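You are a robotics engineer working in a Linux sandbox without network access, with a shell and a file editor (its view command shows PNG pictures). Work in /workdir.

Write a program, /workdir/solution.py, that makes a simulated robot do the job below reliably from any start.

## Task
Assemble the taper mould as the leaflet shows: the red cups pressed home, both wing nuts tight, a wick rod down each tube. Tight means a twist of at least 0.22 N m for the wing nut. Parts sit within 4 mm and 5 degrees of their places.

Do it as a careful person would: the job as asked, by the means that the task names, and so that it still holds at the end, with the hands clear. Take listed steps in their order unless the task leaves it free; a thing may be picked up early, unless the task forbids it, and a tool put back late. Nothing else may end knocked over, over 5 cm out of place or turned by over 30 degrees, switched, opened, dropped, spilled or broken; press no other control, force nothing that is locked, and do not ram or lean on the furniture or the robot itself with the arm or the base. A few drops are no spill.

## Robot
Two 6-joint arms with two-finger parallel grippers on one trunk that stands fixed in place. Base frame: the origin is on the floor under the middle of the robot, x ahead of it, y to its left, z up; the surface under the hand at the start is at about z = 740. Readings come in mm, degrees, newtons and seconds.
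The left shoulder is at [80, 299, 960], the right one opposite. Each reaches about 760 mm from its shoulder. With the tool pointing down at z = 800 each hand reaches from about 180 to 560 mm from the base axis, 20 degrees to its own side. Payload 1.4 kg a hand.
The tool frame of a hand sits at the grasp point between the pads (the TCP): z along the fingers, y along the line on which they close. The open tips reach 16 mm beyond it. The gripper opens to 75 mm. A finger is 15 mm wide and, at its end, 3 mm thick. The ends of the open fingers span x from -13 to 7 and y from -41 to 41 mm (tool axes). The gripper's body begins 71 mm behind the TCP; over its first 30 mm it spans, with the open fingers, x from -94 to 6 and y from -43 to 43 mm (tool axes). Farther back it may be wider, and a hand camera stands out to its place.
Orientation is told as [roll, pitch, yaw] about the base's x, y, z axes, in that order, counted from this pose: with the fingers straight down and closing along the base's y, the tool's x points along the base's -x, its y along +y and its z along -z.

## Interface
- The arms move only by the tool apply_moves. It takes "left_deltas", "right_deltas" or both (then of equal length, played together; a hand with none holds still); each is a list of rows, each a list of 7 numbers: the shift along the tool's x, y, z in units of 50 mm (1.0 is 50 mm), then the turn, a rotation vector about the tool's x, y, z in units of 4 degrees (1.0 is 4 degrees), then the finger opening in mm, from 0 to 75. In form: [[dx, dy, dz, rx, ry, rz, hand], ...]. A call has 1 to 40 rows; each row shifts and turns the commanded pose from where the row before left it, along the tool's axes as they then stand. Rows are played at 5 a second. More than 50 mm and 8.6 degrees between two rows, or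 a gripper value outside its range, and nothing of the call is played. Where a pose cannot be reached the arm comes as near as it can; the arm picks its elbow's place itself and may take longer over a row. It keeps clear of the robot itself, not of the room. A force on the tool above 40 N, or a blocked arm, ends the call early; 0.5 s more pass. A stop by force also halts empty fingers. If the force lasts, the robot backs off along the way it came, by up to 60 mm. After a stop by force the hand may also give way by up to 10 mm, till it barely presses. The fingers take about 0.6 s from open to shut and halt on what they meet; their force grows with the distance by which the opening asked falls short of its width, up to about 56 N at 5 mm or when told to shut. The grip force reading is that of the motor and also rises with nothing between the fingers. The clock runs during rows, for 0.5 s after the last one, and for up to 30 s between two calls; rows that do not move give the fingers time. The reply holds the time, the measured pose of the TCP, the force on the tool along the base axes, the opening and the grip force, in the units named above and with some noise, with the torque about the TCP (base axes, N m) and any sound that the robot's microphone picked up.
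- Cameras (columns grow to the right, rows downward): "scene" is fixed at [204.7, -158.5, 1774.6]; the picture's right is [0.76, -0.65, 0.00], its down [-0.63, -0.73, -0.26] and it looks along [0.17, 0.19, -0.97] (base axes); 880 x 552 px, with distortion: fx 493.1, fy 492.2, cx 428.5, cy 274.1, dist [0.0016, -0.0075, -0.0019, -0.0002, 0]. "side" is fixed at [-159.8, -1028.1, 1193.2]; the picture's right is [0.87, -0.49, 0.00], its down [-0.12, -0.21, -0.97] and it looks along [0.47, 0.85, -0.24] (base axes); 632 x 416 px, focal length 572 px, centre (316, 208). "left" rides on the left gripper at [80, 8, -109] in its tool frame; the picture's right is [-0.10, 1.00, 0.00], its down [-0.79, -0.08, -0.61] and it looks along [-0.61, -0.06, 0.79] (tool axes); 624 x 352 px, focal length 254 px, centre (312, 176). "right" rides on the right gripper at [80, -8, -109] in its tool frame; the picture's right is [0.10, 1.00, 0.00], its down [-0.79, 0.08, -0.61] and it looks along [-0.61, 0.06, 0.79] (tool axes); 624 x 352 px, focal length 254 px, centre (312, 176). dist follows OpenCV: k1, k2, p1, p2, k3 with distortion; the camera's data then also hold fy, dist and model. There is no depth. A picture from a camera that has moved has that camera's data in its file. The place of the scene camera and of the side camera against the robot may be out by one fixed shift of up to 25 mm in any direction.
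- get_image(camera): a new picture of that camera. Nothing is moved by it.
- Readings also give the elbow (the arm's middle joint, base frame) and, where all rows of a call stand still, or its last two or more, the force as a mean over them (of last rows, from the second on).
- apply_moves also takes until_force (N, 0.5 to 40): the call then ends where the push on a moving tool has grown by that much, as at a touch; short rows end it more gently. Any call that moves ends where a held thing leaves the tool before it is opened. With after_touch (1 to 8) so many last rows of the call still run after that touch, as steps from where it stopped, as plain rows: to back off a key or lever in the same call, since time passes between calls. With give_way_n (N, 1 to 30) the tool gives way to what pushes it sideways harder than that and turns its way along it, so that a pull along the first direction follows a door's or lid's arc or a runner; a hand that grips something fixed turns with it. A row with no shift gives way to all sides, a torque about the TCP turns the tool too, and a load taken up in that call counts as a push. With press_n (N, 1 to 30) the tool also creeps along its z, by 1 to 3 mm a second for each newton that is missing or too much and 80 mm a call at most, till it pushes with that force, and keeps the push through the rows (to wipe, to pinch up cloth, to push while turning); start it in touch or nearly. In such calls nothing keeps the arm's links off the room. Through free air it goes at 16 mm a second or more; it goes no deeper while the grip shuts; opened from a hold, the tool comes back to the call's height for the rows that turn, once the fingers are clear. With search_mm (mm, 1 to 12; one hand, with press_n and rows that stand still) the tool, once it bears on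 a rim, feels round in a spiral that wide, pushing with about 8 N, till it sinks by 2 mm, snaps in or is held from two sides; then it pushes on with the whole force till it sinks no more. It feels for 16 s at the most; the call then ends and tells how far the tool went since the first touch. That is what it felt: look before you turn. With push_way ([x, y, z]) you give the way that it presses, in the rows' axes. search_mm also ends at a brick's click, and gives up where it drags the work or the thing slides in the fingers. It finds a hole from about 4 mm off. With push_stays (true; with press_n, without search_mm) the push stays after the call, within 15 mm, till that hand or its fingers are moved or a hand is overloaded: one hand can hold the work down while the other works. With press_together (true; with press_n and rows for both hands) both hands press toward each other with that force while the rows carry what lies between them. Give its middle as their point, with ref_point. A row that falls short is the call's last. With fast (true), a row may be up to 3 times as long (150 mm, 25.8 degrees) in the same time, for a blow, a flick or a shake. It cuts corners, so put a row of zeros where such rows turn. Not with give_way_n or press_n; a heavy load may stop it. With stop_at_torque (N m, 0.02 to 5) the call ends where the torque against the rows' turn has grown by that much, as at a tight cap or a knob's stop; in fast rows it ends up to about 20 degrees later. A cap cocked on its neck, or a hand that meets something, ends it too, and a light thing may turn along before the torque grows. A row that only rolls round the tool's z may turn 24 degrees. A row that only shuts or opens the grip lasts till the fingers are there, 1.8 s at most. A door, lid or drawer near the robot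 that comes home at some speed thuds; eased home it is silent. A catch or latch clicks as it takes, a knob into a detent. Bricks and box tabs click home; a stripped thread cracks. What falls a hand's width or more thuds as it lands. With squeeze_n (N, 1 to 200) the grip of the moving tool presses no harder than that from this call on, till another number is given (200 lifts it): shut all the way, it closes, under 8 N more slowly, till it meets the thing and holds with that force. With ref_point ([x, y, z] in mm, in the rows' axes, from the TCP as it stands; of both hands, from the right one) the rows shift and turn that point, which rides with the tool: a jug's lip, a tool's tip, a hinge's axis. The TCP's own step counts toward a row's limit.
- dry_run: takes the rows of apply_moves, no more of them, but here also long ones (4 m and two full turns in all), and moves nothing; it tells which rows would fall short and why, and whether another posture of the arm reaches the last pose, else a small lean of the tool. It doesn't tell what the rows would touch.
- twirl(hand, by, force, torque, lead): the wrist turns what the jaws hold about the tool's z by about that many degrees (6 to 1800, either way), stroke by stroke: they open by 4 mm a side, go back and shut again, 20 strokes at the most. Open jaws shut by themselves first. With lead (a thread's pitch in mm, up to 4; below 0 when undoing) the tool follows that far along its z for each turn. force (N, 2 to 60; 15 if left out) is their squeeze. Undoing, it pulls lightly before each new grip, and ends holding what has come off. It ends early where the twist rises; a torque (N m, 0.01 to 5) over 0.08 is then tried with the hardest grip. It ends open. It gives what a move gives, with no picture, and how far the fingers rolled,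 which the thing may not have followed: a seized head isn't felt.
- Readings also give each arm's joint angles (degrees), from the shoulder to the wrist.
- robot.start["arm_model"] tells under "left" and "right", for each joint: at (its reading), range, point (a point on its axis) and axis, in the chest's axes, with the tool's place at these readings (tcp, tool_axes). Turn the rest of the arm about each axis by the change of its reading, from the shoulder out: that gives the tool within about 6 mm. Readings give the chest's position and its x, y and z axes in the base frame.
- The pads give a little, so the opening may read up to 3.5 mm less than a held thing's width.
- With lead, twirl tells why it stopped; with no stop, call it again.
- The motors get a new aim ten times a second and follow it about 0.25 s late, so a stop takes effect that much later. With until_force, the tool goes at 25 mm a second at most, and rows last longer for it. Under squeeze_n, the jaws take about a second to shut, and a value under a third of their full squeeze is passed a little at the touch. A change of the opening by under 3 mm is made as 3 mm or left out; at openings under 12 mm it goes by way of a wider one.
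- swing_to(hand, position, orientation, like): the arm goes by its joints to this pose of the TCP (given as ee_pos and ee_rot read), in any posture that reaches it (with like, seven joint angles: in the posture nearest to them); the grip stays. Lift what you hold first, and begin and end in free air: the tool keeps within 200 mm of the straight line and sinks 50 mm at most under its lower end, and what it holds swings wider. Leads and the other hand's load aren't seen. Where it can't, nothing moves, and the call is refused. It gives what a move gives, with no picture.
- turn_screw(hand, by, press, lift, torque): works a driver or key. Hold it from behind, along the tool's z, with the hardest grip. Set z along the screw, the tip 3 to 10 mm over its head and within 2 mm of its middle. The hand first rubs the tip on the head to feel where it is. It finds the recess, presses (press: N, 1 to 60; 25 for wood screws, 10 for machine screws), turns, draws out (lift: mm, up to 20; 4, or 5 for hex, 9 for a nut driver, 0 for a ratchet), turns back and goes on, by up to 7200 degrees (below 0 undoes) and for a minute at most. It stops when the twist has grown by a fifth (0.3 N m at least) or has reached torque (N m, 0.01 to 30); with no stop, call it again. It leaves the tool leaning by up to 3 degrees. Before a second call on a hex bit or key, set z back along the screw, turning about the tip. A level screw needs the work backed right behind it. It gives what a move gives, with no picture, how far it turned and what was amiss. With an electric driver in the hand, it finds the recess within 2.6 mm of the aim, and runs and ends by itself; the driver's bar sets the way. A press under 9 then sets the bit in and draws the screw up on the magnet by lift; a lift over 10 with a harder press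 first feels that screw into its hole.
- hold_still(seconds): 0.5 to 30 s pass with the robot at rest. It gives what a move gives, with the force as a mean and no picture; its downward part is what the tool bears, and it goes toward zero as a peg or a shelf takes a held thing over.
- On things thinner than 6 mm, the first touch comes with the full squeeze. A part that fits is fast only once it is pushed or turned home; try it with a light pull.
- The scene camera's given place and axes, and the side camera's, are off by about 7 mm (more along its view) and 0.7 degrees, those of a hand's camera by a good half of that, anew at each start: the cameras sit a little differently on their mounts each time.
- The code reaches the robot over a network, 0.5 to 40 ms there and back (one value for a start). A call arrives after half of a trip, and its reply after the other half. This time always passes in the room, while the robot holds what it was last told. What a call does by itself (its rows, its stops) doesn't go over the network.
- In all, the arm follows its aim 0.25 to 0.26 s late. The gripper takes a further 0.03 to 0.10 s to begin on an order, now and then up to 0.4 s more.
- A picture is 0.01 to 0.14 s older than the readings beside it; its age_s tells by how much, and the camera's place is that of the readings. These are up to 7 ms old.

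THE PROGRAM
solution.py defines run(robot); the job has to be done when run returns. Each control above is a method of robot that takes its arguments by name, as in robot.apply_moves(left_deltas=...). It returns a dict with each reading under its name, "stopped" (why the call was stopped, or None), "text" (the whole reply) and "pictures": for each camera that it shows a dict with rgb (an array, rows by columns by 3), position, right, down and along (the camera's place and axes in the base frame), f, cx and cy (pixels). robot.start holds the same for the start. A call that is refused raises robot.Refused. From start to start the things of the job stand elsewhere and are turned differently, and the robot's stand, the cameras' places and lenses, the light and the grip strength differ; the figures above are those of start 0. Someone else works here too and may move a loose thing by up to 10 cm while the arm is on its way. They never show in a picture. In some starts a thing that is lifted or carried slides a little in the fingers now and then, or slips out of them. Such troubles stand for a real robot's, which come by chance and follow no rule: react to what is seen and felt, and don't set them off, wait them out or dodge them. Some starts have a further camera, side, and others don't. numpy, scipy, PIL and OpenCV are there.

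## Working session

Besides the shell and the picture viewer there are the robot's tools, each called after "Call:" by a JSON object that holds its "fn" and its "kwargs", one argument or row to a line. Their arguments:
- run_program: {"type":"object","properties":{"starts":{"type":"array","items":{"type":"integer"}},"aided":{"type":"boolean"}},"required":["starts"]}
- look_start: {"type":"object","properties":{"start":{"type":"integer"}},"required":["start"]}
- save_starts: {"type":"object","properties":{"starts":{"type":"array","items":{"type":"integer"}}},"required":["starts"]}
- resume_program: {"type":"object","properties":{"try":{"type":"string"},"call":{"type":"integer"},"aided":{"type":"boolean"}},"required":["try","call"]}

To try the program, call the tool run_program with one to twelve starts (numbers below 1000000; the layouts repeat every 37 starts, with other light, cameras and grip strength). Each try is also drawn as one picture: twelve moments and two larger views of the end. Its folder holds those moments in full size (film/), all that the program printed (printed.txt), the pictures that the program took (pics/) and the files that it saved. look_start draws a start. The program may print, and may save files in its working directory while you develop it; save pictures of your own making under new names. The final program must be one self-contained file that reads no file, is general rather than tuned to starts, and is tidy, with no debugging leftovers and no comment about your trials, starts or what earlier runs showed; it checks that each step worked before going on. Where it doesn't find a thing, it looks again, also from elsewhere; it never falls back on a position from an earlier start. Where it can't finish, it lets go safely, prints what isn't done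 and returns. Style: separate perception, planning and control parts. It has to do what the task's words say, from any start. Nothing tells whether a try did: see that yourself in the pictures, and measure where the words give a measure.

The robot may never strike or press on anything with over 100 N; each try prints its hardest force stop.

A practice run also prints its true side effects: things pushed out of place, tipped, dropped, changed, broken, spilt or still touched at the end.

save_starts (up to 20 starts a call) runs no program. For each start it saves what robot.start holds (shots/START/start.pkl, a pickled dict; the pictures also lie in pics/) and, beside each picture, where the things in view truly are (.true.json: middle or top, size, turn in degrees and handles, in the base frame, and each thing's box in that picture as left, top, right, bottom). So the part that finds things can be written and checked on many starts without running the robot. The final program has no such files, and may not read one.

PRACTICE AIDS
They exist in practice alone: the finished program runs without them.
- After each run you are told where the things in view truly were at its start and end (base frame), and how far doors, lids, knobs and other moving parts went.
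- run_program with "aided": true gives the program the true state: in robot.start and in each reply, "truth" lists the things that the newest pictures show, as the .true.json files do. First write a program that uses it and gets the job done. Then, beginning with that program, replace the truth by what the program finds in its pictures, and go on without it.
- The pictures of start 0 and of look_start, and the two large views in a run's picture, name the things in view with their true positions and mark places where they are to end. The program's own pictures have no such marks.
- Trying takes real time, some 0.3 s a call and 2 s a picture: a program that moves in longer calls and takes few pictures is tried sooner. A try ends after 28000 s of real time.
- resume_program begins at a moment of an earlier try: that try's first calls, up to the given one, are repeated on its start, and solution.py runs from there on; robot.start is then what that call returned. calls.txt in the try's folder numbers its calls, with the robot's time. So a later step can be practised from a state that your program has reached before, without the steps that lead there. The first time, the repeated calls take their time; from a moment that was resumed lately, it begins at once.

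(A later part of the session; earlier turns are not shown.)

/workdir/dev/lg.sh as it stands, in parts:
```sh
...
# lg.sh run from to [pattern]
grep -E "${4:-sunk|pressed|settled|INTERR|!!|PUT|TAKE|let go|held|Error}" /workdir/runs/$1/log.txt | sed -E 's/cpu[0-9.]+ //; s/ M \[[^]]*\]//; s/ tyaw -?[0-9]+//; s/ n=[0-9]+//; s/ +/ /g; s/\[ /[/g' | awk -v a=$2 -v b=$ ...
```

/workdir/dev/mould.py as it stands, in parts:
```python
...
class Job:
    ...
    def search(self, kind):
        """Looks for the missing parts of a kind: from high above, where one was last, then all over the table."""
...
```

```bash
cd /workdir/runs; cat ../dev/tmp_a.txt; for d in 037_start160 035_start154; do echo == $d; grep -E 'TAKE|left the tool|PUT|RIDD|TURN|took|wrenched|INTERR' $d/log.txt | grep -A40 -m1 "TAKE .* nut" | cut -c1-170; done
```

```text
162 [510.  30.] mid [ 77.6 -56.1 755.8] axis [-0.6 -0.8  0. ] cost inf cpu 1.0
163 [460. -20.] mid [111.9 -21.3 755.8] axis [ 0.7 -0.7  0. ] cost 69 cpu 1.0
163 [460. -20.] mid [100.9  56.4 755.8] axis [0.5 0.9 0. ] cost 77 cpu 1.5
168 [510. -70.] mid [134.4 -66.7 755.8] axis [-0. -1.  0.] cost 67 cpu 0.8
170 [460.  30.] mid [  10.7 -351.9  768.6] axis [ 1.  -0.1  0.1] cost 90 cpu 1.1
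162 [510.  30.] mid [ -23.8 -289.3  768.6] axis [1.  0.1 0.1] cost 80 cpu 1.3
165 [510. -70.] mid [139.4   9.8 755.8] axis [0.8 0.5 0. ] cost inf cpu 0.2
== 037_start160
 393  799 TAKE right nut [ -91.3 -220.3  759.9] tilt 118 err [ 0.7  0.7 -0.1] ttilt 119 tyaw -56 cost 14.6 slant 48 open 54
 402  820  took tcp [ -98.  -228.3  768.6] sl 47 F [-0.1 -1.8  0.8] M [1 0 2] w 36.4 g 25
 404  823  PUT Nonew cost 14.1 cpu0.4 [-120.9   45.9  761.4] slant 46
 405  830    !! stopped in row 23 (right hand): the held thing left the tool; the commanded pose is now the measured one
 405  830 INTERR Trying again: stopped in row 23 (right hand): the held thing left the tool; the commanded pose is now the measured one.
 412  848 TAKE right nut [-92.2 -42.6 763.6] tilt 5 err [-0.2  0.4  0.6] ttilt 0 tyaw -18 cost 1.8 slant 20 open 54
 421  867  took tcp [-92.7 -44.2 769.9] sl 18 F [-0.9 -0.7  0.9] M [-1  0 -5] w 36.8 g 24
 423  868  PUT 0 cost 0.7 cpu0.0 [   0. -132.  866.] slant 21
 442  908 TURN right lean 0 cost 0.6
 507 1156   wrenched True tcp [  -0.1 -133.2  874.9] sl 15 F [-0.4  0.4  0.2] M [  2 -42  53] w 13.3 g 51
 510 1158 TAKE right nut [ -88.  -381.8  755.9] tilt 157 err [-0.  -1.8 -1.1] ttilt 154 tyaw -41 cost 28.0 slant 0 open 33
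 520 1180  took tcp [ -87.4 -378.8  776.4] sl 5 F [0.8 0.6 0. ] M [ 3 -1  0] w 15.4 g 25
 524 1183  PUT Nonew cost 25.5 cpu0.5 [-119.7  118.   767.6] slant 37
 531 1205 TAKE left nut [-118.8  122.5  759.9] tilt 119 err [-0.8  1.5 -0.1] ttilt 119 tyaw 2 cost 15.8 slant 48 open 54
 539 1222  took tcp [-115.   132.8  767.9] sl 49 F [ 0.8 -0.2  0.7] M [-4  2  1] w 36.8 g 24
 541 1224  PUT Nonew cost 15.2 cpu0.3 [-118.9  196.1  761.9] slant 41
 549 1244 TAKE left nut [-117.4  198.   763.3] tilt 8 err [0.6 0.  0.3] ttilt 0 tyaw 140 cost 2.5 slant 15 open 54
 558 1263  took tcp [-118.6  194.1  770.1] sl 20 F [-0.2  0.1  1.1] M [-4  1  0] w 36.8 g 26
 560 1265  PUT 1 cost 0.8 cpu0.0 [  0. 132. 866.] slant 22
 577 1294 TURN left lean 10 cost 2.5
 593 1346 INTERR Trying again: the fingers missed the nut on its stud.
 595 1350 TURN left lean 10 cost 2.5
 607 1389    !! stopped in row 29 (left hand): the held thing left the tool; the commanded pose is now the measured one
 612 1395   wrenched False tcp [ -0.1 134.9 886.6] sl 16 F [ 0.2  0.6 -0.3] M [-2  3 -1] w 0.0 g 39
 616 1412    !! stopped in row 26 (left hand): the held thing left the tool; the commanded pose is now the measured one
 621 1417   wrenched False tcp [  2.  133.8 886.4] sl 17 F [ 0.   1.1 -0.1] M [-4 -2  1] w 0.0 g 23
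 625 1434    !! stopped in row 23 (left hand): the held thing left the tool; the commanded pose is now the measured one
 635 1445   wrenched False tcp [  2.1 135.5 886.2] sl 16 F [-1.5  1.2 -0.3] M [ 1 -3  4] w 0.0 g 39
 671 1590    !! stopped in row 27 (left hand): the held thing left the tool; the commanded pose is now the measured one
 679 1599   wrenched False tcp [  1.6 136.  882. ] sl 16 F [-0.8  0.1  2.2] M [ 2 11 18] w 7.3 g 51
 691 1619   wrenched True tcp [ -4.5 132.1 877.1] sl 24 F [ 1.4 -0.4  3.3] M [-10  35  51] w 13.3 g 51
 696 1630 TAKE right rod [ -95.4 -318.7  809.5] tilt 0 err [-0.4  0.3 -0.5] ttilt 1 tyaw -90 cost 1.9 slant 30 open 22
 705 1647  took tcp [ -94.1 -312.7  866.4] sl 30 F [ 0.   0.4 -0.5] M [0 2 1] w 5.5 g 22
 707 1651  PUT 3 cost 0.9 cpu0.0 [  0.  78. 874.] slant 30
 728 1692 TAKE right rod [ -25.9 -320.1  809.1] tilt 0 err [-1.9 -0.1 -0.9] ttilt 1 tyaw -90 cost 1.5 slant 22 open 29
 736 1709  took tcp [ -25.5 -315.2  867.5] sl 23 F [-0.9  0.6  1. ] M [-2  1  2] w 5.5 g 21
 738 1711  PUT 2 cost 0.8 cpu0.0 [  0.  26. 874.] slant 23
 754 1742 TAKE right rod [  42.9 -318.7  809.2] tilt 0 err [-1.1  2.3 -0.8] ttilt 1 tyaw -90 cost 1.5 slant 23 open 36
 762 1758  took tcp [  42.1 -316.6  868.5] sl 23 F [ 0.2  1.3 -0.3] M [-4  0  3] w 5.2 g 21
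 764 1761  PUT 1 cost 0.5 cpu0.0 [  0. -26. 874.] slant 23
 782 1793 TAKE right rod [ 117.4 -320.3  808.1] tilt 0 err [ 1.4 -0.3 -1.9] ttilt 1 tyaw -90 cost 3.5 slant 37 open 41
== 035_start154
 337  678 TAKE right nut [ -30.6 -275.1  760.4] tilt 115 err [0.4 0.9 0.4] ttilt 119 tyaw -13 cost 24.3 slant 4 open 54
 346  698  took tcp [ -28.7 -278.6  769.5] sl 4 F [0.7 0.1 0.6] M [2 2 3] w 36.9 g 23
 350  703  PUT Nonew cost 25.9 cpu0.4 [-120.   122.4  766.8] slant 0
 356  717 TAKE right nut [-118.7  119.6  759.9] tilt 119 err [ 2.3 -4.4 -0.1] ttilt 95 tyaw 6 cost 14.8 slant 48 open 54
 358  722 INTERR Trying again: the part lies otherwise than it seemed.
 360  725 TAKE right nut [-120.8  125.   759.8] tilt 96 err [ 0.2  1.  -0.2] ttilt 95 tyaw 6 cost 14.6 slant 40 open 53
 368  739  took tcp [-118.5  116.2  769.8] sl 41 F [-1.8 -0.8 -0.2] M [-2 -1  0] w 36.3 g 23
 370  741  PUT Nonew cost 11.9 cpu0.3 [-120.5  120.1  759.7] slant 46
 376  754 TAKE right nut [-120.4  121.5  763.4] tilt 0 err [ 2.6 -0.5  0.4] ttilt 0 tyaw 89 cost 1.3 slant 8 open 54
 384  772  took tcp [-123.   122.4  774. ] sl 6 F [-0.3 -1.1  0.6] M [-1  1  1] w 36.9 g 23
 386  774  PUT 0 cost 0.1 cpu0.0 [   0. -132.  866.] slant 8
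 402  800 TURN right lean 0 cost 0.6
 463 1026   wrenched True tcp [  -1.6 -133.6  874.7] sl 15 F [-0.9 -0.9  2.4] M [  3 -39  53] w 13.3 g 60
 466 1029 TAKE right nut [ -83.3 -269.5  759.9] tilt 117 err [ 0.7 -0.5 -0.1] ttilt 119 tyaw -112 cost 20.4 slant 48 open 51
 475 1048  took tcp [ -87.2 -263.2  768.7] sl 48 F [ 0.5 -0.1  0.1] M [1 0 1] w 34.4 g 23
 477 1050  PUT Nonew cost 15.2 cpu0.3 [-121.4  120.6  763.2] slant 42
 484 1074 TAKE left nut [-119.2  121.1  763.4] tilt 0 err [ 4.8 -2.9  0.4] ttilt 0 tyaw 47 cost 2.2 slant 23 open 54
 493 1093  took tcp [-126.4  125.5  770.7] sl 21 F [1.1 0.2 1.1] M [ 1  2 -2] w 36.9 g 23
 495 1094  PUT 1 cost 0.8 cpu0.0 [  0. 132. 866.] slant 23
 514 1133 TURN left lean 10 cost 2.4
 520 1155    !! stopped in row 27 (left hand): the held thing left the tool; the commanded pose is now the measured one
 527 1162   wrenched False tcp [  1.  135.1 887.5] sl 17 F [-1.7  1.3 -0.5] M [-1 -2  4] w 0.6 g 0
 531 1177    !! stopped in row 19 (left hand): the held thing left the tool; the commanded pose is now the measured one
 549 1197   wrenched False tcp [ -0.5 132.  887.6] sl 17 F [-2.1  1.1 -0.9] M [-1  2 -3] w 0.0 g 46
 553 1212    !! stopped in row 20 (left hand): the held thing left the tool; the commanded pose is now the measured one
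 563 1223    !! stopped in row 3 (left hand): the held thing left the tool; the commanded pose is now the measured one
 563 1223 INTERR Trying again: stopped in row 3 (left hand): the held thing left the tool; the commanded pose is now the measured one.
 565 1226 TURN left lean 10 cost 2.4
 582 1288    !! stopped in row 29 (left hand): the held thing left the tool; the commanded pose is now the measured one
 587 1294   wrenched False tcp [  2.  135.  886.1] sl 17 F [-0.9  0.1  0.1] M [0 4 0] w 0.0 g 43
 634 1479   wrenched True tcp [ -3.7 132.5 876.5] sl 24 F [ 0.2 -0.4  2.7] M [-2 20 51] w 13.6 g 60
 639 1490 TAKE right rod [ -95.4 -318.8  809.3] tilt 0 err [-0.4  0.2 -0.7] ttilt 1 tyaw -90 cost 1.8 slant 30 open 22
 651 1509  took tcp [ -94.8 -313.9  866.3] sl 30 F [-0.1 -0.4  1.1] M [3 4 0] w 5.6 g 21
 653 1513  PUT 3 cost 0.9 cpu0.0 [  0.  78. 874.] slant 30
 674 1552 TAKE right rod [ -26.4 -320.7  809.7] tilt 0 err [-2.4 -0.7 -0.3] ttilt 1 tyaw -90 cost 1.5 slant 22 open 29
 682 1571  took tcp [ -26.2 -317.1  869.2] sl 22 F [-1.   0.4  0.6] M [ 0  4 -4] w 5.6 g 20
 684 1573  PUT 0w cost 9.5 cpu1.0 [  0. -78. 874.] slant 23
 699 1604 TAKE right rod [  0.  -78.  827.7] tilt 0 err [-1.   0.  -0.3] ttilt 0 tyaw 15 cost 1.2 slant 23 open 22
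 706 1618  took tcp [ -4.8 -77.8 886.5] sl 23 F [0.  0.2 0.4] M [2 2 0] w 5.0 g 60
 708 1622  PUT 2 cost 0.9 cpu0.0 [  0.  26. 874.] slant 23
 729 1659 TAKE right rod [  43.5 -319.2  810.2] tilt 0 err [-2.5  1.8  0.2] ttilt 1 tyaw -90 cost 1.4 slant 23 open 36
```

```bash
cd /workdir/runs; grep -E 'TAKE|left the tool|PUT|RIDD|TURN|took|wrenched|INTERR|SEARCH' 037_start165/log.txt | grep -A140 -m1 "TAKE .* nut" | cut -c1-150 | head -90; for d in 038_*; do echo "$d $(tail -1 $d/calls.txt) $(grep -c again $d/printed.txt)"; done
```

```text
 335  690 TAKE right nut [ -97.2 -185.9  759.6] tilt 119 err [ 0.8  0.1 -0.4] ttilt 119 tyaw -104 cost 14.8 slant 48 open 54
 344  712  took tcp [-107.  -183.6  767.2] sl 52 F [ 1.1  0.3 -0.2] M [-1  1 -1] w 36.7 g 22
 346  714  PUT Nonew cost 13.7 cpu0.4 [-120.9    0.9  761.4] slant 44
 352  729 TAKE right nut [-120.6    2.2  763.4] tilt 0 err [ 2.4 -2.8  0.4] ttilt 0 tyaw 45 cost 1.7 slant 8 open 54
 361  749  took tcp [-123.1    7.9  769.7] sl 6 F [-0.3 -0.6  0.6] M [-2  2 -1] w 36.7 g 22
 363  751  PUT 0 cost 0.1 cpu0.0 [   0. -132.  866.] slant 8
 380  781 TURN right lean 2 cost 0.7
 441 1018   wrenched True tcp [  -1.8 -134.3  873.8] sl 16 F [-0.8  0.2  1.1] M [-17  -9  49] w 13.7 g 57
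 444 1021 TAKE right nut [ 101.9 -187.2  760.5] tilt 120 err [-1.1  0.8  0.5] ttilt 119 tyaw 179 cost 25.9 slant 24 open 39
 447 1027 INTERR Trying again: the part lies otherwise than it seemed.
 449 1032 TAKE right nut [ 103.7 -188.1  758.3] tilt 120 err [ 0.7 -0.1 -1.7] ttilt 119 tyaw 179 cost 28.1 slant 24 open 43
 458 1049  took tcp [ 100.3 -188.3  770.8] sl 24 F [-0.6 -1.   1.5] M [-2  0  1] w 15.8 g 21
 460 1052    !! stopped in row 5 (right hand): the held thing left the tool; the commanded pose is now the measured one
 460 1052 INTERR Trying again: stopped in row 5 (right hand): the held thing left the tool; the commanded pose is now the measured one.
 462 1055  RIDDANCE cost 3.0 [-118.8   72.7  763.9] slant 30
 470 1075 TAKE left nut [-118.1   78.7  759.9] tilt 119 err [ 4.9 -3.3 -0.1] ttilt 95 tyaw -136 cost 15.2 slant 48 open 54
 472 1081 INTERR Trying again: the part lies otherwise than it seemed.
 475 1091 TAKE right nut [-122.5   82.1  759.9] tilt 97 err [ 0.5  0.1 -0.1] ttilt 95 tyaw -136 cost 13.5 slant 36 open 53
 483 1110  took tcp [-129.6   88.9  770.1] sl 37 F [-1.7 -0.4  1.9] M [ 0 -2  0] w 36.4 g 21
 485 1112    !! stopped in row 4 (right hand): the held thing left the tool; the commanded pose is now the measured one
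 485 1112 INTERR Trying again: stopped in row 4 (right hand): the held thing left the tool; the commanded pose is now the measured one.
 487 1115 SEARCH wing nut
 490 1123 TAKE right nut [-119.3   84.6  760.8] tilt 93 err [ 0.7 -0.4  0.8] ttilt 95 tyaw -137 cost 13.6 slant 36 open 53
 499 1147  took tcp [-127.7   95.5  770.7] sl 37 F [-0.5 -0.1  1.3] M [0 0 2] w 11.2 g 25
 501 1149  RIDDANCE cost 3.2 [-104.2  -47.8  761.7] slant 30
 507 1161 TAKE right nut [-105.9  -42.1  760.4] tilt 95 err [-9.9 -0.1  0.4] ttilt 95 tyaw 160 cost 13.0 slant 36 open 53
 509 1162 INTERR Trying again: the part isn't where it was.
 511 1166 TAKE right nut [-95.8 -42.3 760.9] tilt 95 err [ 0.2 -0.3  0.9] ttilt 95 tyaw 160 cost 27.4 slant 16 open 53
 520 1184  took tcp [-93.5 -36.7 770. ] sl 15 F [-2.4 -0.3  0.9] M [ 6 -2  4] w 36.4 g 22
 522 1186  PUT Nonew cost 25.2 cpu0.4 [-117.5   74.   765.1] slant 1
 528 1199 TAKE right nut [-121.    76.8  760.4] tilt 95 err [-0.   4.8  0.4] ttilt 95 tyaw -118 cost 13.4 slant 36 open 53
 530 1202 INTERR Trying again: the part lies otherwise than it seemed.
 532 1206 TAKE right nut [-120.6   72.8  761.1] tilt 96 err [0.4 0.8 1.1] ttilt 95 tyaw -118 cost 13.0 slant 36 open 54
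 539 1217  took tcp [-126.5   76.7  770.1] sl 37 F [-1.3  0.4  1.4] M [ 3 -2  0] w 36.4 g 23
 541 1219  PUT Nonew cost 11.5 cpu0.2 [-120.5   74.9  759.7] slant 48
 549 1241 TAKE left nut [-118.4   74.8  763.4] tilt 0 err [ 1.6 -2.2  0.4] ttilt 0 tyaw 87 cost 1.9 slant 15 open 54
 557 1258  took tcp [-121.6   76.6  769.6] sl 10 F [-0.6  0.6 -0.1] M [-4 -2  2] w 36.7 g 22
 559 1260  PUT Nonew cost 10.5 cpu0.2 [-105.   165.5  760. ] slant 2
 565 1273 TAKE left nut [-104.9  163.4  763.4] tilt 0 err [ 0.1 -0.6  0.4] ttilt 0 tyaw -1 cost 2.0 slant 15 open 54
 574 1288  took tcp [-103.7  167.1  771. ] sl 12 F [-0.5  0.2  0.1] M [ 3 -3  1] w 36.7 g 22
 576 1290  PUT 1 cost 0.5 cpu0.0 [  0. 132. 866.] slant 15
 593 1318 TURN left lean 6 cost 1.2
 661 1569   wrenched True tcp [ -6.5 132.8 875.1] sl 20 F [ 0.9 -3.   3.4] M [40 27 55] w 13.3 g 58
 666 1580 TAKE right rod [ -26.1 -320.7  810.1] tilt 0 err [-1.1 -1.7  0.1] ttilt 1 tyaw -90 cost 2.8 slant 37 open 29
 675 1598  took tcp [ -27.1 -315.7  866.3] sl 38 F [-0.8 -0.1  0. ] M [-2 -3  2] w 5.4 g 25
 677 1601  PUT 3 cost 1.5 cpu0.0 [  0.  78. 874.] slant 38
 698 1641 TAKE right rod [ -96.  -319.1  810. ] tilt 0 err [-1.  -0.1 -0. ] ttilt 1 tyaw -90 cost 2.1 slant 30 open 29
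 706 1659  took tcp [ -95.5 -313.9  867.7] sl 30 F [-0.1  0.2  0.4] M [-4 -3 -1] w 5.4 g 24
 708 1662  PUT 2 cost 1.1 cpu0.0 [  0.  26. 874.] slant 30
 724 1694 TAKE right rod [  43.2 -320.   811. ] tilt 0 err [-1.8  1.   1. ] ttilt 1 tyaw -90 cost 1.9 slant 30 open 29
 734 1714  took tcp [  43.8 -316.7  865.5] sl 31 F [0.5 0.1 0.4] M [-1  3  0] w 5.4 g 24
 736 1717  PUT 1 cost 0.8 cpu0.0 [  0. -26. 874.] slant 31
 757 1757 TAKE right rod [ 114.1 -320.5  809.1] tilt 0 err [ 0.1  0.5 -0.9] ttilt 1 tyaw -90 cost 3.6 slant 37 open 41
 766 1777  took tcp [ 110.  -315.4  861.6] sl 37 F [1.2 0.1 0.8] M [ 0  1 -2] w 5.4 g 24
 768 1779  PUT 0 cost 1.2 cpu0.0 [  0. -78. 874.] slant 37
 787 1815 TAKE right rod [ -4.9 -83.1 835.8] tilt 0 err [-4.9 -3.1 -3.2] ttilt 9 tyaw -15 cost 0.8 slant 23 open 22
 789 1820 INTERR Trying again: the part lies otherwise than it seemed.
 791 1824 TAKE right rod [ -0.8 -85.5 835.6] tilt 0 err [-0.8 -5.5 -3.4] ttilt 9 tyaw -15 cost 0.9 slant 23 open 29
 796 1835  took tcp [ -3.9 -80.4 896.5] sl 23 F [ 0.2 -1.   1.8] M [ 0  1 -1] w 5.4 g 24
 798 1839  PUT 0 cost 0.5 cpu0.0 [  0. -78. 874.] slant 23
 818 1871 TAKE right rod [  4.3 -81.4 833.8] tilt 0 err [ 4.3 -4.4 -5.2] ttilt 6 tyaw 1 cost 0.8 slant 23 open 22
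 825 1887  took tcp [  2.2 -79.4 895.9] sl 23 F [0.7 0.1 1.7] M [ 5  0 -3] w 5.4 g 23
 827 1891  PUT 0 cost 0.5 cpu0.0 [  0. -78. 874.] slant 23
 851 1932 TAKE right rod [ -4.1 -82.7 835.9] tilt 0 err [-4.1 -4.7 -3.1] ttilt 6 tyaw 3 cost 0.8 slant 23 open 22
 857 1946  took tcp [  2.1 -79.6 895.7] sl 23 F [1.6 0.7 2.3] M [-1  2 -1] w 5.4 g 21
 859 1951  PUT 0 cost 0.5 cpu0.0 [  0. -78. 874.] slant 23
 877 1983 TAKE right rod [ -3.4 -81.8 836.3] tilt 0 err [-3.4 -4.8 -2.7] ttilt 6 tyaw 1 cost 0.8 slant 23 open 22
 884 2002  took tcp [ -7.7 -81.5 899.3] sl 23 F [-0.3  0.6 -0.2] M [ 1  0 -1] w 5.4 g 23
 886 2006  PUT 0 cost 0.5 cpu0.0 [  0. -78. 874.] slant 23
 917 2117 INTERR Trying again: the wick rod doesn't go in.
 919 2120  PUT 0 cost 0.5 cpu0.0 [  0. -78. 874.] slant 23
 944 2200 INTERR Trying again: the wick rod doesn't go in.
 946 2203  PUT 0 cost 0.5 cpu0.0 [  0. -78. 874.] slant 23
 970 2281 INTERR Trying again: the wick rod doesn't go in.
 972 2284  PUT 0 cost 0.5 cpu0.0 [  0. -78. 874.] slant 23
 997 2364 INTERR Trying again: the wick rod doesn't go in.
 999 2367  PUT 0w cost 9.1 cpu0.4 [  0. -78. 874.] slant 23
1023 2446 INTERR Trying again: the wick rod doesn't go in.
1025 2449  RIDDANCE cost 11.2 [-90.2 -88.6 789.4] slant 50
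1031 2464 TAKE right rod [ -89.1 -134.2  762.4] tilt 82 err [-22.1  -6.2   6.4] ttilt 90 tyaw 178 cost 12.1 slant 0 open 22
1034 2468 INTERR Trying again: the part isn't where it was.
1036 2472 TAKE right rod [ -67.4 -128.5  755.8] tilt 90 err [-0.4 -0.5 -0.2] ttilt 90 tyaw 178 cost 47.0 slant 36 open 48
1044 2490 INTERR Trying again: the fingers shut to 0.0 mm on the wick rod.
1046 2493 SEARCH wick rod
1050 2511 INTERR Trying again: no way to take a wick rod.
1055 2531 INTERR Trying again: no way to take a wick rod.
1059 2540 INTERR Trying again: no way to take a wick rod.
1063 2549 INTERR Trying again: no way to take a wick rod.
1067 2560 INTERR Trying again: no way to take a wick rod.
1071 2571 INTERR Trying again: no way to take a wick rod.
038_start172 832 1964.4 s apply_moves 6
038_start173 711 1674.5 s apply_moves 5
038_start174 722 1701.5 s apply_moves 2
038_start175 735 1701.0 s apply_moves 4
038_start176 544 1185.0 s apply_moves 46
038_start177 870 2058.7 s apply_moves 5
038_start178 744 1705.8 s apply_moves 3
038_start179 761 1780.0 s apply_moves 8
038_start180 765 1728.9 s apply_moves 4
038_start181 801 1846.5 s apply_moves 4
038_start182 781 1772.2 s apply_moves 2
038_start183 1946 5464.2 s apply_moves 27
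```

```bash
cd /workdir/runs; for d in 038_*; do case $d in *176|*183) continue;; esac; echo "== $d"; cut -c15-100 $d/printed.txt | sed 's/; the comm.*//' | tr '\n' '|'; echo; done; awk '$1>=575 && $1<=695' 037_start160/log.txt | grep -vE 'checkpoint|anchor' | cut -c1-175 | head -70
```

```text
== 038_start172
the part isn't where it was.|the part lies otherwise than it seemed.|the part lies otherwise than it seemed.|the part lies otherwise than it seemed.|the part isn't where it was.|the part lies otherwise than it seemed.|ssembled.|
== 038_start173
the part lies otherwise than it seemed.|the part lies otherwise than it seemed.|the part isn't where it was.|the part isn't where it was.|something is in the hand's way.|ssembled.|
== 038_start174
the part lies otherwise than it seemed.|the part lies otherwise than it seemed.|ssembled.|
== 038_start175
the part lies otherwise than it seemed.|the part lies otherwise than it seemed.|the fingers shut to 0.0 mm on the wing nut.|the part isn't where it was.|ssembled.|
== 038_start177
the part lies otherwise than it seemed.|the part lies otherwise than it seemed.|the fingers shut to 0.0 mm on the wing nut.|the part lies otherwise than it seemed.|the part isn't where it was.|ssembled.|
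== 038_start178
the cup has given way in the fingers.|the part lies otherwise than it seemed.|the part lies otherwise than it seemed.|ssembled.|
== 038_start179
stopped in row 17 (left hand): the held thing left the tool|the fingers shut to 3.8 mm on the cup.|the part lies otherwise than it seemed.|the fingers shut to 27.3 mm on the cup.|the fingers shut to 26.2 mm on the cup.|the fingers shut to 27.3 mm on the cup.|the part lies otherwise than it seemed.|the part lies otherwise than it seemed.|ssembled.|
== 038_start180
the part isn't where it was.|the part lies otherwise than it seemed.|the part lies otherwise than it seemed.|the part lies otherwise than it seemed.|ssembled.|
== 038_start181
the part isn't where it was.|the part isn't where it was.|stopped in row 6 (left hand): the held thing left the tool|the part isn't where it was.|ssembled.|
== 038_start182
stopped in row 4 (right hand): the held thing left the tool|the part lies otherwise than it seemed.|ssembled.|
 575 1292   let go nut [  0.1 132.6 870.4] tilt 1 err [ 0.1  0.6 -0.6] ttilt 0 tyaw 61 tcp [ -3.9 135.6 876.9] sl 23 F [-2.5  1.4 -0.7] M [-4 -1 -1] w 47.9 g 0
 577 1294   look122 l 152/182 s5 m[-0.3 -0.6  0. ] cpu0.2 n=00004
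 577 1294   confirm wing nut yaw -118 ev 1.00 0.80 1.00 nut [  0.  132.  869.7] tilt 0 err [ 0.   0.  -1.3] ttilt 0 tyaw 61
 577 1294 TURN left lean 10 cost 2.5
 580 1299   look123 l 131/133 s2 m[-0.2  0.1 -0. ] cpu0.2 n=00004
 580 1299   confirm wing nut yaw -118 ev 1.00 0.65 0.93 nut [  0.  132.  870.2] tilt 0 err [ 0.   0.  -0.8] ttilt 0 tyaw 61
 582 1304   settled [-2.2  0.6 -3.3] tcp [ -5.4 131.7 892.4] sl 17 F [ 0.1  0.3 -0.5] M [ 0  0 -5] w 51.8 g 0
 583 1307   sunk [-0.  -1.6  3.9] tcp [ -3.4 129.6 882.6] sl 18 F [-1.8  1.5 -0.4] M [-4 -4  0] w 51.8 g 0
 586 1318   stroke False roll -90 yaw 58 nut [  0.  132.  869.5] tilt 0 err [ 0.   0.  -0.5] ttilt 0 tyaw -99 tcpz 883.2
 590 1336   stroke False roll -90 yaw -123 nut [  0.  132.  868.9] tilt 0 err [ 0.   0.  -1.1] ttilt 0 tyaw 78 tcpz 884.2
 593 1346 INTERR Trying again: the fingers missed the nut on its stud.
 595 1350 TURN left lean 10 cost 2.5
 597 1352   look124 l 131/133 s1 m[-0.1 -0.2 -0. ] cpu0.2 n=00004
 597 1352   confirm wing nut yaw -97 ev 1.00 0.76 0.87 nut [  0. 132. 869.] tilt 0 err [ 0.  0. -1.] ttilt 0 tyaw 83
 600 1362   settled [0.3 0.  1.5] tcp [ -1.6 135.9 895.8] sl 21 F [1.6 0.2 1.1] M [ 1 -1  1] w 52.4 g 0
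 601 1365   sunk [ 0.1 -0.6  2.4] tcp [ -1.7 135.3 879.7] sl 22 F [-1.   0.1  0.3] M [ 1  1 -2] w 52.4 g 0
 604 1372   stroke False roll -90 yaw -122 nut [  0.  132.  868.9] tilt 0 err [ 0.   0.  -1.1] ttilt 0 tyaw 79 tcpz 880.0
 607 1389    !! stopped in row 29 (left hand): the held thing left the tool; the commanded pose is now the measured one
 607 1389   wrench tcp [ -2.8 138.1 885.9] sl 18 F [ 0.  -0.2  1. ] M [ 0  0 -4] w 0.0 g 39
 612 1395   wrenched False tcp [ -0.1 134.9 886.6] sl 16 F [ 0.2  0.6 -0.3] M [-2  3 -1] w 0.0 g 39
 613 1396   stroke False roll -106 yaw 42 nut [  0.  132.  868.2] tilt 0 err [ 0.   0.  -0.8] ttilt 0 tyaw -107 tcpz 884.7
 616 1412    !! stopped in row 26 (left hand): the held thing left the tool; the commanded pose is now the measured one
 616 1412   wrench tcp [  0.7 136.5 886.4] sl 19 F [-0.1 -0.1  0.6] M [2 4 4] w 0.0 g 22
 621 1417   wrenched False tcp [  2.  133.8 886.4] sl 17 F [ 0.   1.1 -0.1] M [-4 -2  1] w 0.0 g 23
 622 1418   stroke False roll -106 yaw -137 nut [  0.  132.  867.6] tilt 0 err [ 0.   0.  -1.4] ttilt 0 tyaw 92 tcpz 893.1
 625 1434    !! stopped in row 23 (left hand): the held thing left the tool; the commanded pose is now the measured one
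 625 1434   wrench tcp [ -2.9 137.8 886. ] sl 21 F [ 0.5 -0.5  0.5] M [1 1 4] w 0.0 g 39
 635 1445   wrenched False tcp [  2.1 135.5 886.2] sl 16 F [-1.5  1.2 -0.3] M [ 1 -3  4] w 0.0 g 39
 636 1446   stroke False roll -104 yaw 44 nut [  0. 132. 867.] tilt 0 err [ 0.  0. -1.] ttilt 0 tyaw -46 tcpz 898.2
 640 1462   stroke False roll -89 yaw -32 nut [  0.  132.  866.7] tilt 0 err [ 0.   0.  -1.3] ttilt 0 tyaw -41 tcpz 878.2
 644 1472   stroke False roll -90 yaw -122 nut [  0.  132.  866.4] tilt 0 err [ 0.   0.  -1.6] ttilt 0 tyaw -140 tcpz 876.5
 648 1491   stroke False roll -90 yaw 58 nut [  0.  132.  865.8] tilt 0 err [ 0.   0.  -1.2] ttilt 0 tyaw 36 tcpz 878.5
 652 1507   stroke False roll -90 yaw -122 nut [  0.  132.  865.2] tilt 0 err [ 0.   0.  -1.8] ttilt 0 tyaw -144 tcpz 879.3
 656 1524   stroke False roll -90 yaw 58 nut [  0.  132.  864.6] tilt 0 err [ 0.   0.  -1.4] ttilt 0 tyaw 37 tcpz 876.9
 660 1542   stroke False roll -90 yaw -122 nut [  0.  132.  863.9] tilt 0 err [ 0.   0.  -1.1] ttilt 0 tyaw -144 tcpz 877.7
 664 1559   stroke False roll -90 yaw 58 nut [  0.  132.  863.3] tilt 0 err [ 0.   0.  -1.7] ttilt 0 tyaw 36 tcpz 876.1
 668 1575   stroke False roll -90 yaw -122 nut [  0.  132.  863.3] tilt 0 err [ 0.   0.  -0.7] ttilt 0 tyaw -143 tcpz 874.1
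 671 1590    !! stopped in row 27 (left hand): the held thing left the tool; the commanded pose is now the measured one
 671 1590   wrench tcp [ -0.6 136.2 880.8] sl 20 F [-0.7  0.4  1.8] M [0 9 5] w 7.6 g 26
 679 1599   wrenched False tcp [  1.6 136.  882. ] sl 16 F [-0.8  0.1  2.2] M [ 2 11 18] w 7.3 g 51
 680 1600   stroke False roll -106 yaw 42 nut [  0.  132.  863.3] tilt 0 err [0.  0.  0.3] ttilt 0 tyaw 62 tcpz 877.1
 683 1610    !! stopped in row 4 (left hand): the torque grew by the amount asked; the commanded pose is now the measured one
 683 1610   wrench tcp [ -4.7 132.3 876.6] sl 22 F [-1.7  2.3 -0.5] M [ 2  2 -5] w 13.3 g 24
 691 1619   wrenched True tcp [ -4.5 132.1 877.1] sl 24 F [ 1.4 -0.4  3.3] M [-10  35  51] w 13.3 g 51
 692 1620   stroke True roll 38 yaw 8 nut [  0.  132.  863.3] tilt 0 err [0.  0.  0.3] ttilt 0 tyaw 40 tcpz 874.5
 694 1622   look125 l 130/140 s2 m[-0.1 -0.4 -0.1] cpu0.2 n=00004
 694 1622   confirm wing nut yaw 40 ev 1.00 0.66 0.97 nut [  0.  132.  863.3] tilt 0 err [0.  0.  0.3] ttilt 0 tyaw 40
 694 1622 planned cpu1.5 1.9
```

```bash
cd /workdir/dev; cat > t99.py <<'EOF'
import glob,re,pickle,numpy as np
np.set_printoptions(precision=1,suppress=True,linewidth=220)
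for run in sorted(glob.glob('/workdir/runs/03[57]_start*')):
    cur=None
    for l in open(run+'/log.txt'):
        m=re.search(r'TURN (\w+) lean (\d+)',l)
        if m: cur=[m[1][0],m[2],[],0,None]
        if cur is None: continue
        if 'sunk' in l and cur[4] is None: cur[4]=re.search(r'sunk \[(.*?)\]',l)[1].split()[2]
        if 'left the tool' in l: cur[3]+=1
        m=re.search(r'stroke (\w+) .* nut \[(.*?)\] .*err \[(.*?)\].*tcpz ([\d.]+)',l)
        if m: cur[2].append(float(m[4])-(float(m[2].split()[2])-float(m[3].split()[2])))
        if (m and m[1]=='True') or 'INTERR' in l: print(run[-3:],cur[0],cur[1].rjust(2),'sunk',cur[4],'slips',cur[3],np.array(cur[2]).round().astype(int)); cur=None
EOF
python3 t99.py | sort -k3 -n
```

```text
148 l  0 sunk 3. slips 0 [11  9  8  7 10 10  9  8 10  9  9  9  9]
148 r  0 sunk 1.3 slips 0 [10  9 10 10 10 11 10 10 10  9 10 10  9]
150 l  0 sunk 1.4 slips 0 [ 9 10 10  8 10 10  9 10 11  9 11 10 12]
150 r  0 sunk 0.2 slips 0 [ 8  8  9 10  8  9  9  9  8  9  8  9  9]
153 r  0 sunk 1.5 slips 0 [ 8 10 11 10  9  9 10 10 10 10 10  9  8]
154 r  0 sunk 2.6 slips 0 [10 10 11 11 11 12 10 11 13 10 10 11 10]
155 l  0 sunk 2.5 slips 0 [12 12 12 11 11 12 12 12 12 12 12 10 12]
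156 l  0 sunk 3.1 slips 0 [10 11 12 11 10 10 12 11 11 11 11 10 10]
156 r  0 sunk 3.5 slips 0 [12 11 11 10  9 10 10 10 11 10 12  8 10]
158 l  0 sunk 1.3 slips 0 [9 8 8 8 6 7 7 8 8 7 7 6 9]
158 r  0 sunk 2.5 slips 0 [11 11  9 10 11  9  8 11 10 10 11  9 12]
159 l  0 sunk -0. slips 0 [ 9  8 10  8  8 10  9 10  9  8  9  9  8]
159 r  0 sunk 1.8 slips 0 [10  9  9  8  9  9  9  8 10 10  9  9  9  9]
160 r  0 sunk 2. slips 0 [ 8 10 10 10 10  9  9  9  9 10 11 10 10 11]
163 r  0 sunk 1.6 slips 0 [ 9 10  8  9  8  8  9  9 10 10  9  9  8 10]
164 l  0 sunk 3. slips 0 [12 11 12 12 12 12 10 12 11 11 11 11 12]
164 r  0 sunk 2.3 slips 0 [10  9 10  8 10  9  9  8 11  9 10  9 11]
167 r  0 sunk 0.8 slips 0 [10  8  8  8  8  8  7  9  9  9  6  8  8]
168 r  0 sunk 2.7 slips 0 [11 12 12 11 12 12 10 12 12 12 12 10 12]
169 l  0 sunk 1.4 slips 0 [8 9 8 8 7 8 9 7 8 9 9 8 7 9]
169 r  0 sunk -0.1 slips 0 [8 7 7 7 8 8 7 6 9 7 6 7 8]
170 l  0 sunk 2.5 slips 0 [10  9  9  9 10 11 10 10  9  9  9  9 11]
149 l  2 sunk 2.9 slips 0 [12 11 12 11 11 11 10 10 11 10 11 10 11]
151 r  2 sunk 2.4 slips 0 [10 13 11 13 13 13 12 10 12 12 11 12 13]
152 r  2 sunk 2.8 slips 0 [12 12 12 11 12 13 12 13 14 13 13 13 13]
157 r  2 sunk 2.2 slips 0 [11 12 12 11 11 11 11 11 12 11 11 11 10]
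161 r  2 sunk 0.4 slips 0 [10 10 10  8 10 11  9 11 10  9 10 10 10]
162 l  2 sunk 2.1 slips 0 [11  9 10 10  9 11  9  9 10 10 10 10 11]
163 l  2 sunk 1.4 slips 0 [10  9  9  9  9 10  9 10 10  9 10 10  9]
165 r  2 sunk 3.8 slips 0 [11 10 10 11 10 12 10 11 11 11 11 11 11]
166 l  2 sunk 1.4 slips 0 [ 9 10  9 10  8 11  9  9  9 11 10  9 10]
170 r  2 sunk 1.7 slips 0 [ 9  9 10  9 10 10  9  9 10 10  9  9  8]
171 r  2 sunk 2.5 slips 0 [10  9 10 10 11 10  9 11 11 10 11 10 11]
149 r  4 sunk 0.2 slips 0 [10 11 11 10 10 11 10 11 11 11 12 11 10]
151 l  4 sunk 2.1 slips 0 [11 12 11 11 11 13 12 12 12 12 12 12 12]
152 l  4 sunk -0.1 slips 0 [ 8 11 11  9 10  9 11  9 10 10  8 11  9  8]
153 l  4 sunk 1.9 slips 0 [12 12 12 12 12 13 12 12 13 13 14 12 13]
161 l  4 sunk 2.9 slips 0 [ 8  9  8  8 10 10  8 10  9  8  8 10  8  8]
162 r  4 sunk -0.1 slips 0 [ 9 12 12 11 11 12 13  9 11 12 10 12 11 12]
166 r  4 sunk 1.7 slips 0 [11 13 11 11 12 11 13 10 11 13 13 11 11 10]
167 l  4 sunk 2.9 slips 0 [10 10 10 11 11 12 10 11 11 11 11 10 12]
167 l  4 sunk 4.4 slips 2 [12 18]
157 l  6 sunk -1.7 slips 0 [ 9 11 11 12 14 13 12 14 13 12 12 11 12]
165 l  6 sunk -3.7 slips 0 [ 9  8 10 10 10  9 10 11 10 10 10 10 12]
168 l  6 sunk -1.3 slips 1 [11 14 14 13 14 14 15 18 14 12 13 13 13]
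171 l  6 sunk 4.8 slips 0 [14 13 13 13 13 14 11 12 13 12 14 12 10]
155 r  8 sunk -11.7 slips 1 [-4  1  4  6  4  4  5  5  6  8  9  9  7]
155 r  8 sunk 2.7 slips 0 [10 11 10 12]
154 l 10 sunk 0.7 slips 1 [11 11 23 10 13 12 11 12 15  9 13 10 13]
154 l 10 sunk 4.7 slips 5 [29 27]
160 l 10 sunk 2.4 slips 4 [10 16 24 30 10  8 12 12 11 13 11 10 14 12]
160 l 10 sunk 3.9 slips 0 [13 14]
```

```bash
cd /workdir/dev; diff -u src_037/n_hand.py src_038/n_hand.py | grep -E '^[+-]' | cut -c1-160; diff -u src_037/i_plans.py src_038/i_plans.py | grep -E '^[+-]' | cut -c1-160;  awk '$1>=766 && $1<=835' ../runs/037_start165/log.txt | grep -vE 'checkpoint|anchor' | sed -E 's/cpu[0-9.]+ //; s/ M \[[^]]*\]//; s/ n=[0-9]+//; s/ +/ /g; s/\[ /[/g' | cut -c1-165 | head -64
```

```text
--- src_037/n_hand.py	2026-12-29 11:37:40.322131445 +0000
+++ src_038/n_hand.py	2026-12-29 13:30:51.334443629 +0000
+    def draw_back(self):
+        """Lifts the held rod till the fingertips are out of its tube, where they would jam as they open."""
+        for _ in range(4):
+            lack = TUBE_TOP + 0.5 - carry(self.arm.tool, FINGER_PAD)[:, 2].min()
+            if lack > 0:
+                self.arm.creep(shifted(self.arm.tool, (lack + 1) * EZ)[None], FINGERTIPS)
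+
+            self.draw_back()
--- src_037/i_plans.py	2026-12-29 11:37:40.321938341 +0000
+++ src_038/i_plans.py	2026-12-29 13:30:51.334399358 +0000
-        """All but one part. Once the guide plate is on, it and the tubes are as firm as a floor."""
+        """All but one part, each with the room under it, since the hand comes from above.
+
+        Once the guide plate is on, it and the tubes are as firm as a floor.
+        """
-        return Obstacles([piece for part in parts if part not in firm for piece in part.pieces] + FIXTURES + room,
-                         FLOORS + [part.pieces[0] for part in firm])
+        loose = [column(piece) for part in parts if part not in firm for piece in part.pieces]
+        return Obstacles(loose + FIXTURES + room, FLOORS + [column(part.pieces[0]) for part in firm])
 766 1777 took tcp [110. -315.4 861.6] sl 37 F [1.2 0.1 0.8] w 5.4 g 24
 767 1777 look164 r 12/27 s0 m[0. 0. 0.] hf 37/77 s1 d[-0.8 0.1 -0.4 -0.4 0. -0. ] held rod [114.7 -320.6 808.9] tilt 0 err [-0.3 0.4 -1.1] ttilt 1 tyaw -46
 768 1779 PUT 0 cost 1.2 [0. -78. 874.] slant 37
 770 1783 look165 r 89/101 s1 m[0.1 -0. 0.2] hf 65/78 s2 d[-1.4 0. -0.4 0.2 -1.1 0.6] held rod [-0.4 -78.9 930.3] tilt 1 err [-1.4 0.1 -1.7] ttilt 1 tyaw 0
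 774 1792 settled [-0.6 0.4 -1.7] tcp [-7.3 -77.5 981.8] sl 37 F [0.6 1. 0. ] w 5.4 g 24
 775 1792 look166 r 91/102 s2 m[0.2 -0.1 0.2] hf 66/78 s2 d[-1.4 -0. -0.4 0. -0.6 0.1] held rod [-0.3 -77.5 929.2] tilt 0 err [-1.3 0.5 -1.8] ttilt 1 tyaw 0
 776 1794 sunk [1.2 0.5 1.6] tcp [-6.3 -77.4 970.1] sl 38 F [-1.9 -0.3 -0.9] w 5.4 g 24
 777 1798 sunk [2.5 1.8 3.5] tcp [-5.4 -76.7 894.9] sl 38 F [0.7 0.6 0.2] w 5.4 g 24
 779 1803 settled [-0.1 2.8 2.1] tcp [-7.1 -75.3 893.5] sl 38 F [-0.5 -0.8 0. ] w 5.4 g 23
 780 1806 sunk [1.8 -0.1 2.5] tcp [-5.8 -77.9 879.9] sl 38 F [1.6 1. 1.6] w 5.4 g 24
 781 1806 look167 r 79/96 s1 m[-0.1 0.2 -0. ] hf 10/80 s1 d[-0.3 0.4 -0.3 0.1 0.1 -0.2] held rod [1.3 -78.1 827.1] tilt 0 err [-0.7 -0.1 -0.9] ttilt 0 tyaw 0
 782 1807 let go rod [1.3 -78.1 827.1] tilt 0 err [1.3 -0.1 -0.9] ttilt 1 tyaw 2 tcp [-4.8 -77.5 880.7] sl 38 F [0.1 0.3 0.6] w 13.7 g 0
 784 1809 look168 r 62/75 s0 m[-0. 0.1 0. ]
 784 1809 confirm wick rod yaw 0 ev 1.00 0.28 0.28 rod [6.5 -77.6 835.1] tilt 0 err [6.5 1.4 -19.9] ttilt 2 tyaw 4
 787 1815 look169 r 109/116 s1 m[-0. 0.1 -0.1]
 787 1815 inspected [6.5 -77.6 879.9]
 787 1815 confirm wick rod yaw 2 ev 1.00 0.72 0.35 rod [-4.9 -83.1 835.8] tilt 0 err [-4.9 -3.1 -3.2] ttilt 9 tyaw -15
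 787 1815 planned 0.8
 787 1815 TAKE right rod [-4.9 -83.1 835.8] tilt 0 err [-4.9 -3.1 -3.2] ttilt 9 tyaw -15 cost 0.8 slant 23 open 22
 789 1820 look170 r 145/171 s8 m[-0.2 0.2 -0.1]
 789 1820 confirm wick rod yaw -18 ev 1.00 0.67 0.52 rod [-0.8 -85.5 835.6] tilt 0 err [-0.8 -5.5 -3.4] ttilt 9 tyaw -15
 789 1820 INTERR Trying again: the part lies otherwise than it seemed.
 791 1824 planned 0.9
 791 1824 TAKE right rod [-0.8 -85.5 835.6] tilt 0 err [-0.8 -5.5 -3.4] ttilt 9 tyaw -15 cost 0.9 slant 23 open 29
 793 1826 look171 r 119/143 s0 m[-0. 0. 0.2]
 793 1826 confirm wick rod yaw -19 ev 1.00 0.67 0.61 rod [-1. -85.6 836.1] tilt 0 err [-1. -5.6 -2.9] ttilt 9 tyaw -15
 793 1826 revised rod [-1. -85.6 836.1] tilt 0 err [-1. -5.6 -2.9] ttilt 9 tyaw -15
 794 1829 settled [0.1 -0.3 1.2] tcp [-5.3 -85.6 910.5] sl 23 F [-0.4 -0.4 -0.5] w 29.2 g 0
 795 1832 sunk [-0.5 0.5 1.1] tcp [-5.8 -84.9 894.4] sl 23 F [-0.6 0.2 0.6] w 29.2 g 0
 796 1835 took tcp [-3.9 -80.4 896.5] sl 23 F [0.2 -1. 1.8] w 5.4 g 24
 797 1835 look172 r 151/178 s0 m[0. -0.1 -0. ] hf 20/65 s4 d[-1.5 0.5 -1.4 0.2 -0.2 0. ] held rod [-0.7 -80. 836.1] tilt 1 err [-0.7 1. -3.9] ttilt 2 tyaw -3
 798 1839 PUT 0 cost 0.5 [0. -78. 874.] slant 23
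 800 1841 look173 r 115/146 s1 m[0.1 0.1 -0. ] hf 49/64 s4 d[-1.6 0.3 -1.4 0.5 -0.7 -0. ] held rod [-1. -79.8 931.6] tilt 1 err [-1. 0.2 -3.4] ttilt 1 tyaw 0
 804 1849 settled [-1.2 -0.2 -0. ] tcp [-4.1 -77.6 991.1] sl 23 F [-0.9 -0.4 -0.5] w 5.4 g 24
 805 1849 look174 r 113/143 s1 m[0.2 -0.3 0.2] hf 51/64 s4 d[-1.5 0.3 -1.5 0.3 -1. -0. ] held rod [-1. -77.9 930.7] tilt 0 err [-1. 1.1 -3.3] ttilt 2 tyaw 0
 806 1852 settled [-0.2 -0.3 -0.5] tcp [-3.4 -77.6 990.6] sl 23 F [0.3 -0.5 -0.2] w 5.4 g 24
 807 1852 look175 r 115/144 s2 m[0.1 -0.3 0.4] hf 49/64 s4 d[-1.6 0.4 -1.3 0.4 -0.7 -0.1] held rod [-0.2 -78. 930.2] tilt 0 err [-1.2 1. -3.8] ttilt 2 tyaw 0
 808 1855 sunk [0.8 0.4 -1.1] tcp [-2.6 -77.2 975. ] sl 23 F [2.1 0.3 0.6] w 5.4 g 24
 809 1859 sunk [1.3 0.4 3. ] tcp [-2.8 -77.4 902. ] sl 24 F [-0.5 -0.4 -0.1] w 5.4 g 24
 811 1863 settled [1.1 -0.3 1.5] tcp [-2.2 -78.3 900.5] sl 24 F [0.6 0.1 0. ] w 5.4 g 24
 812 1866 sunk [1.6 0.8 11.4] tcp [-3.3 -76.9 896.5] sl 24 F [-1.6 -1.1 4.7] w 5.4 g 24
 813 1866 look176 r 144/168 s3 m[0. -0.5 0. ] hf 18/65 s4 d[-1.5 0.3 -1.5 0.2 -0.4 0.2] held rod [0.8 -77. 836.1] tilt 1 err [-0.2 1. -3.9] ttilt 2 tyaw 0
 814 1867 let go rod [0.8 -77. 836.1] tilt 1 err [-0.2 0. -3.9] ttilt 4 tyaw 0 tcp [-1.3 -76.7 896.2] sl 24 F [0.3 0.7 1.2] w 15.5 g 0
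 816 1869 look177 r 119/140 s3 m[-0.2 0.3 0.1]
 816 1869 confirm wick rod yaw -1 ev 1.00 0.94 0.82 rod [4.4 -81.2 833.9] tilt 0 err [4.4 -4.2 -5.1] ttilt 6 tyaw 1
 818 1871 look178 r 159/184 s2 m[-0.1 0.2 -0.1]
 818 1871 inspected [4.4 -81.2 878.6]
 818 1871 confirm wick rod yaw 5 ev 1.00 0.86 0.68 rod [4.3 -81.4 833.8] tilt 0 err [4.3 -4.4 -5.2] ttilt 6 tyaw 1
 818 1871 planned 0.8
 818 1871 TAKE right rod [4.3 -81.4 833.8] tilt 0 err [4.3 -4.4 -5.2] ttilt 6 tyaw 1 cost 0.8 slant 23 open 22
 820 1874 look179 r 142/167 s8 m[-0.4 0.9 0.1]
 820 1874 confirm wick rod yaw 0 ev 1.00 0.79 0.65 rod [4. -80.8 834.1] tilt 0 err [4. -3.8 -4.9] ttilt 6 tyaw 1
 820 1874 revised rod [4. -80.8 834.1] tilt 0 err [4. -3.8 -4.9] ttilt 6 tyaw 1
 823 1882 settled [-0.7 -1.4 -0.7] tcp [-1. -82.2 906.7] sl 22 F [-1.8 -0.3 0.4] w 20.9 g 0
 824 1885 sunk [2.6 2.3 4.6] tcp [2.1 -78.7 895.9] sl 23 F [0.7 0. 1.6] w 21.2 g 0
 825 1887 took tcp [2.2 -79.4 895.9] sl 23 F [0.7 0.1 1.7] w 5.4 g 23
 826 1887 look180 r 113/135 s7 m[-0.4 0.7 -0.2] hf 17/66 s4 d[0.1 1. -0.4 0.6 -0.9 -0.2] held rod [3.7 -78.1 834.1] tilt 1 err [3.7 -0.1 -5.9] ttilt 3 tyaw 5
 827 1891 PUT 0 cost 0.5 [0. -78. 874.] slant 23
 829 1893 look181 r 115/143 s1 m[-0.1 -0.1 -0. ] hf 49/65 s2 d[-0. 0.7 -0.3 0.8 -0.9 0. ] held rod [-0.4 -78.6 932.5] tilt 1 err [2.6 0.4 -5.5] ttilt 3 tyaw 0
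 833 1902 settled [0.8 -0.1 2.5] tcp [-1.3 -77.9 995. ] sl 23 F [0.1 -1.1 0.2] w 5.4 g 23
 834 1902 look182 r 112/140 s1 m[0.1 -0. 0.3] hf 47/65 s3 d[0. 0.8 -0.4 0.7 -0.9 -0.2] held rod [0.6 -78. 933.2] tilt 0 err [2.6 0. -5.8] ttilt 4 tyaw 0
```

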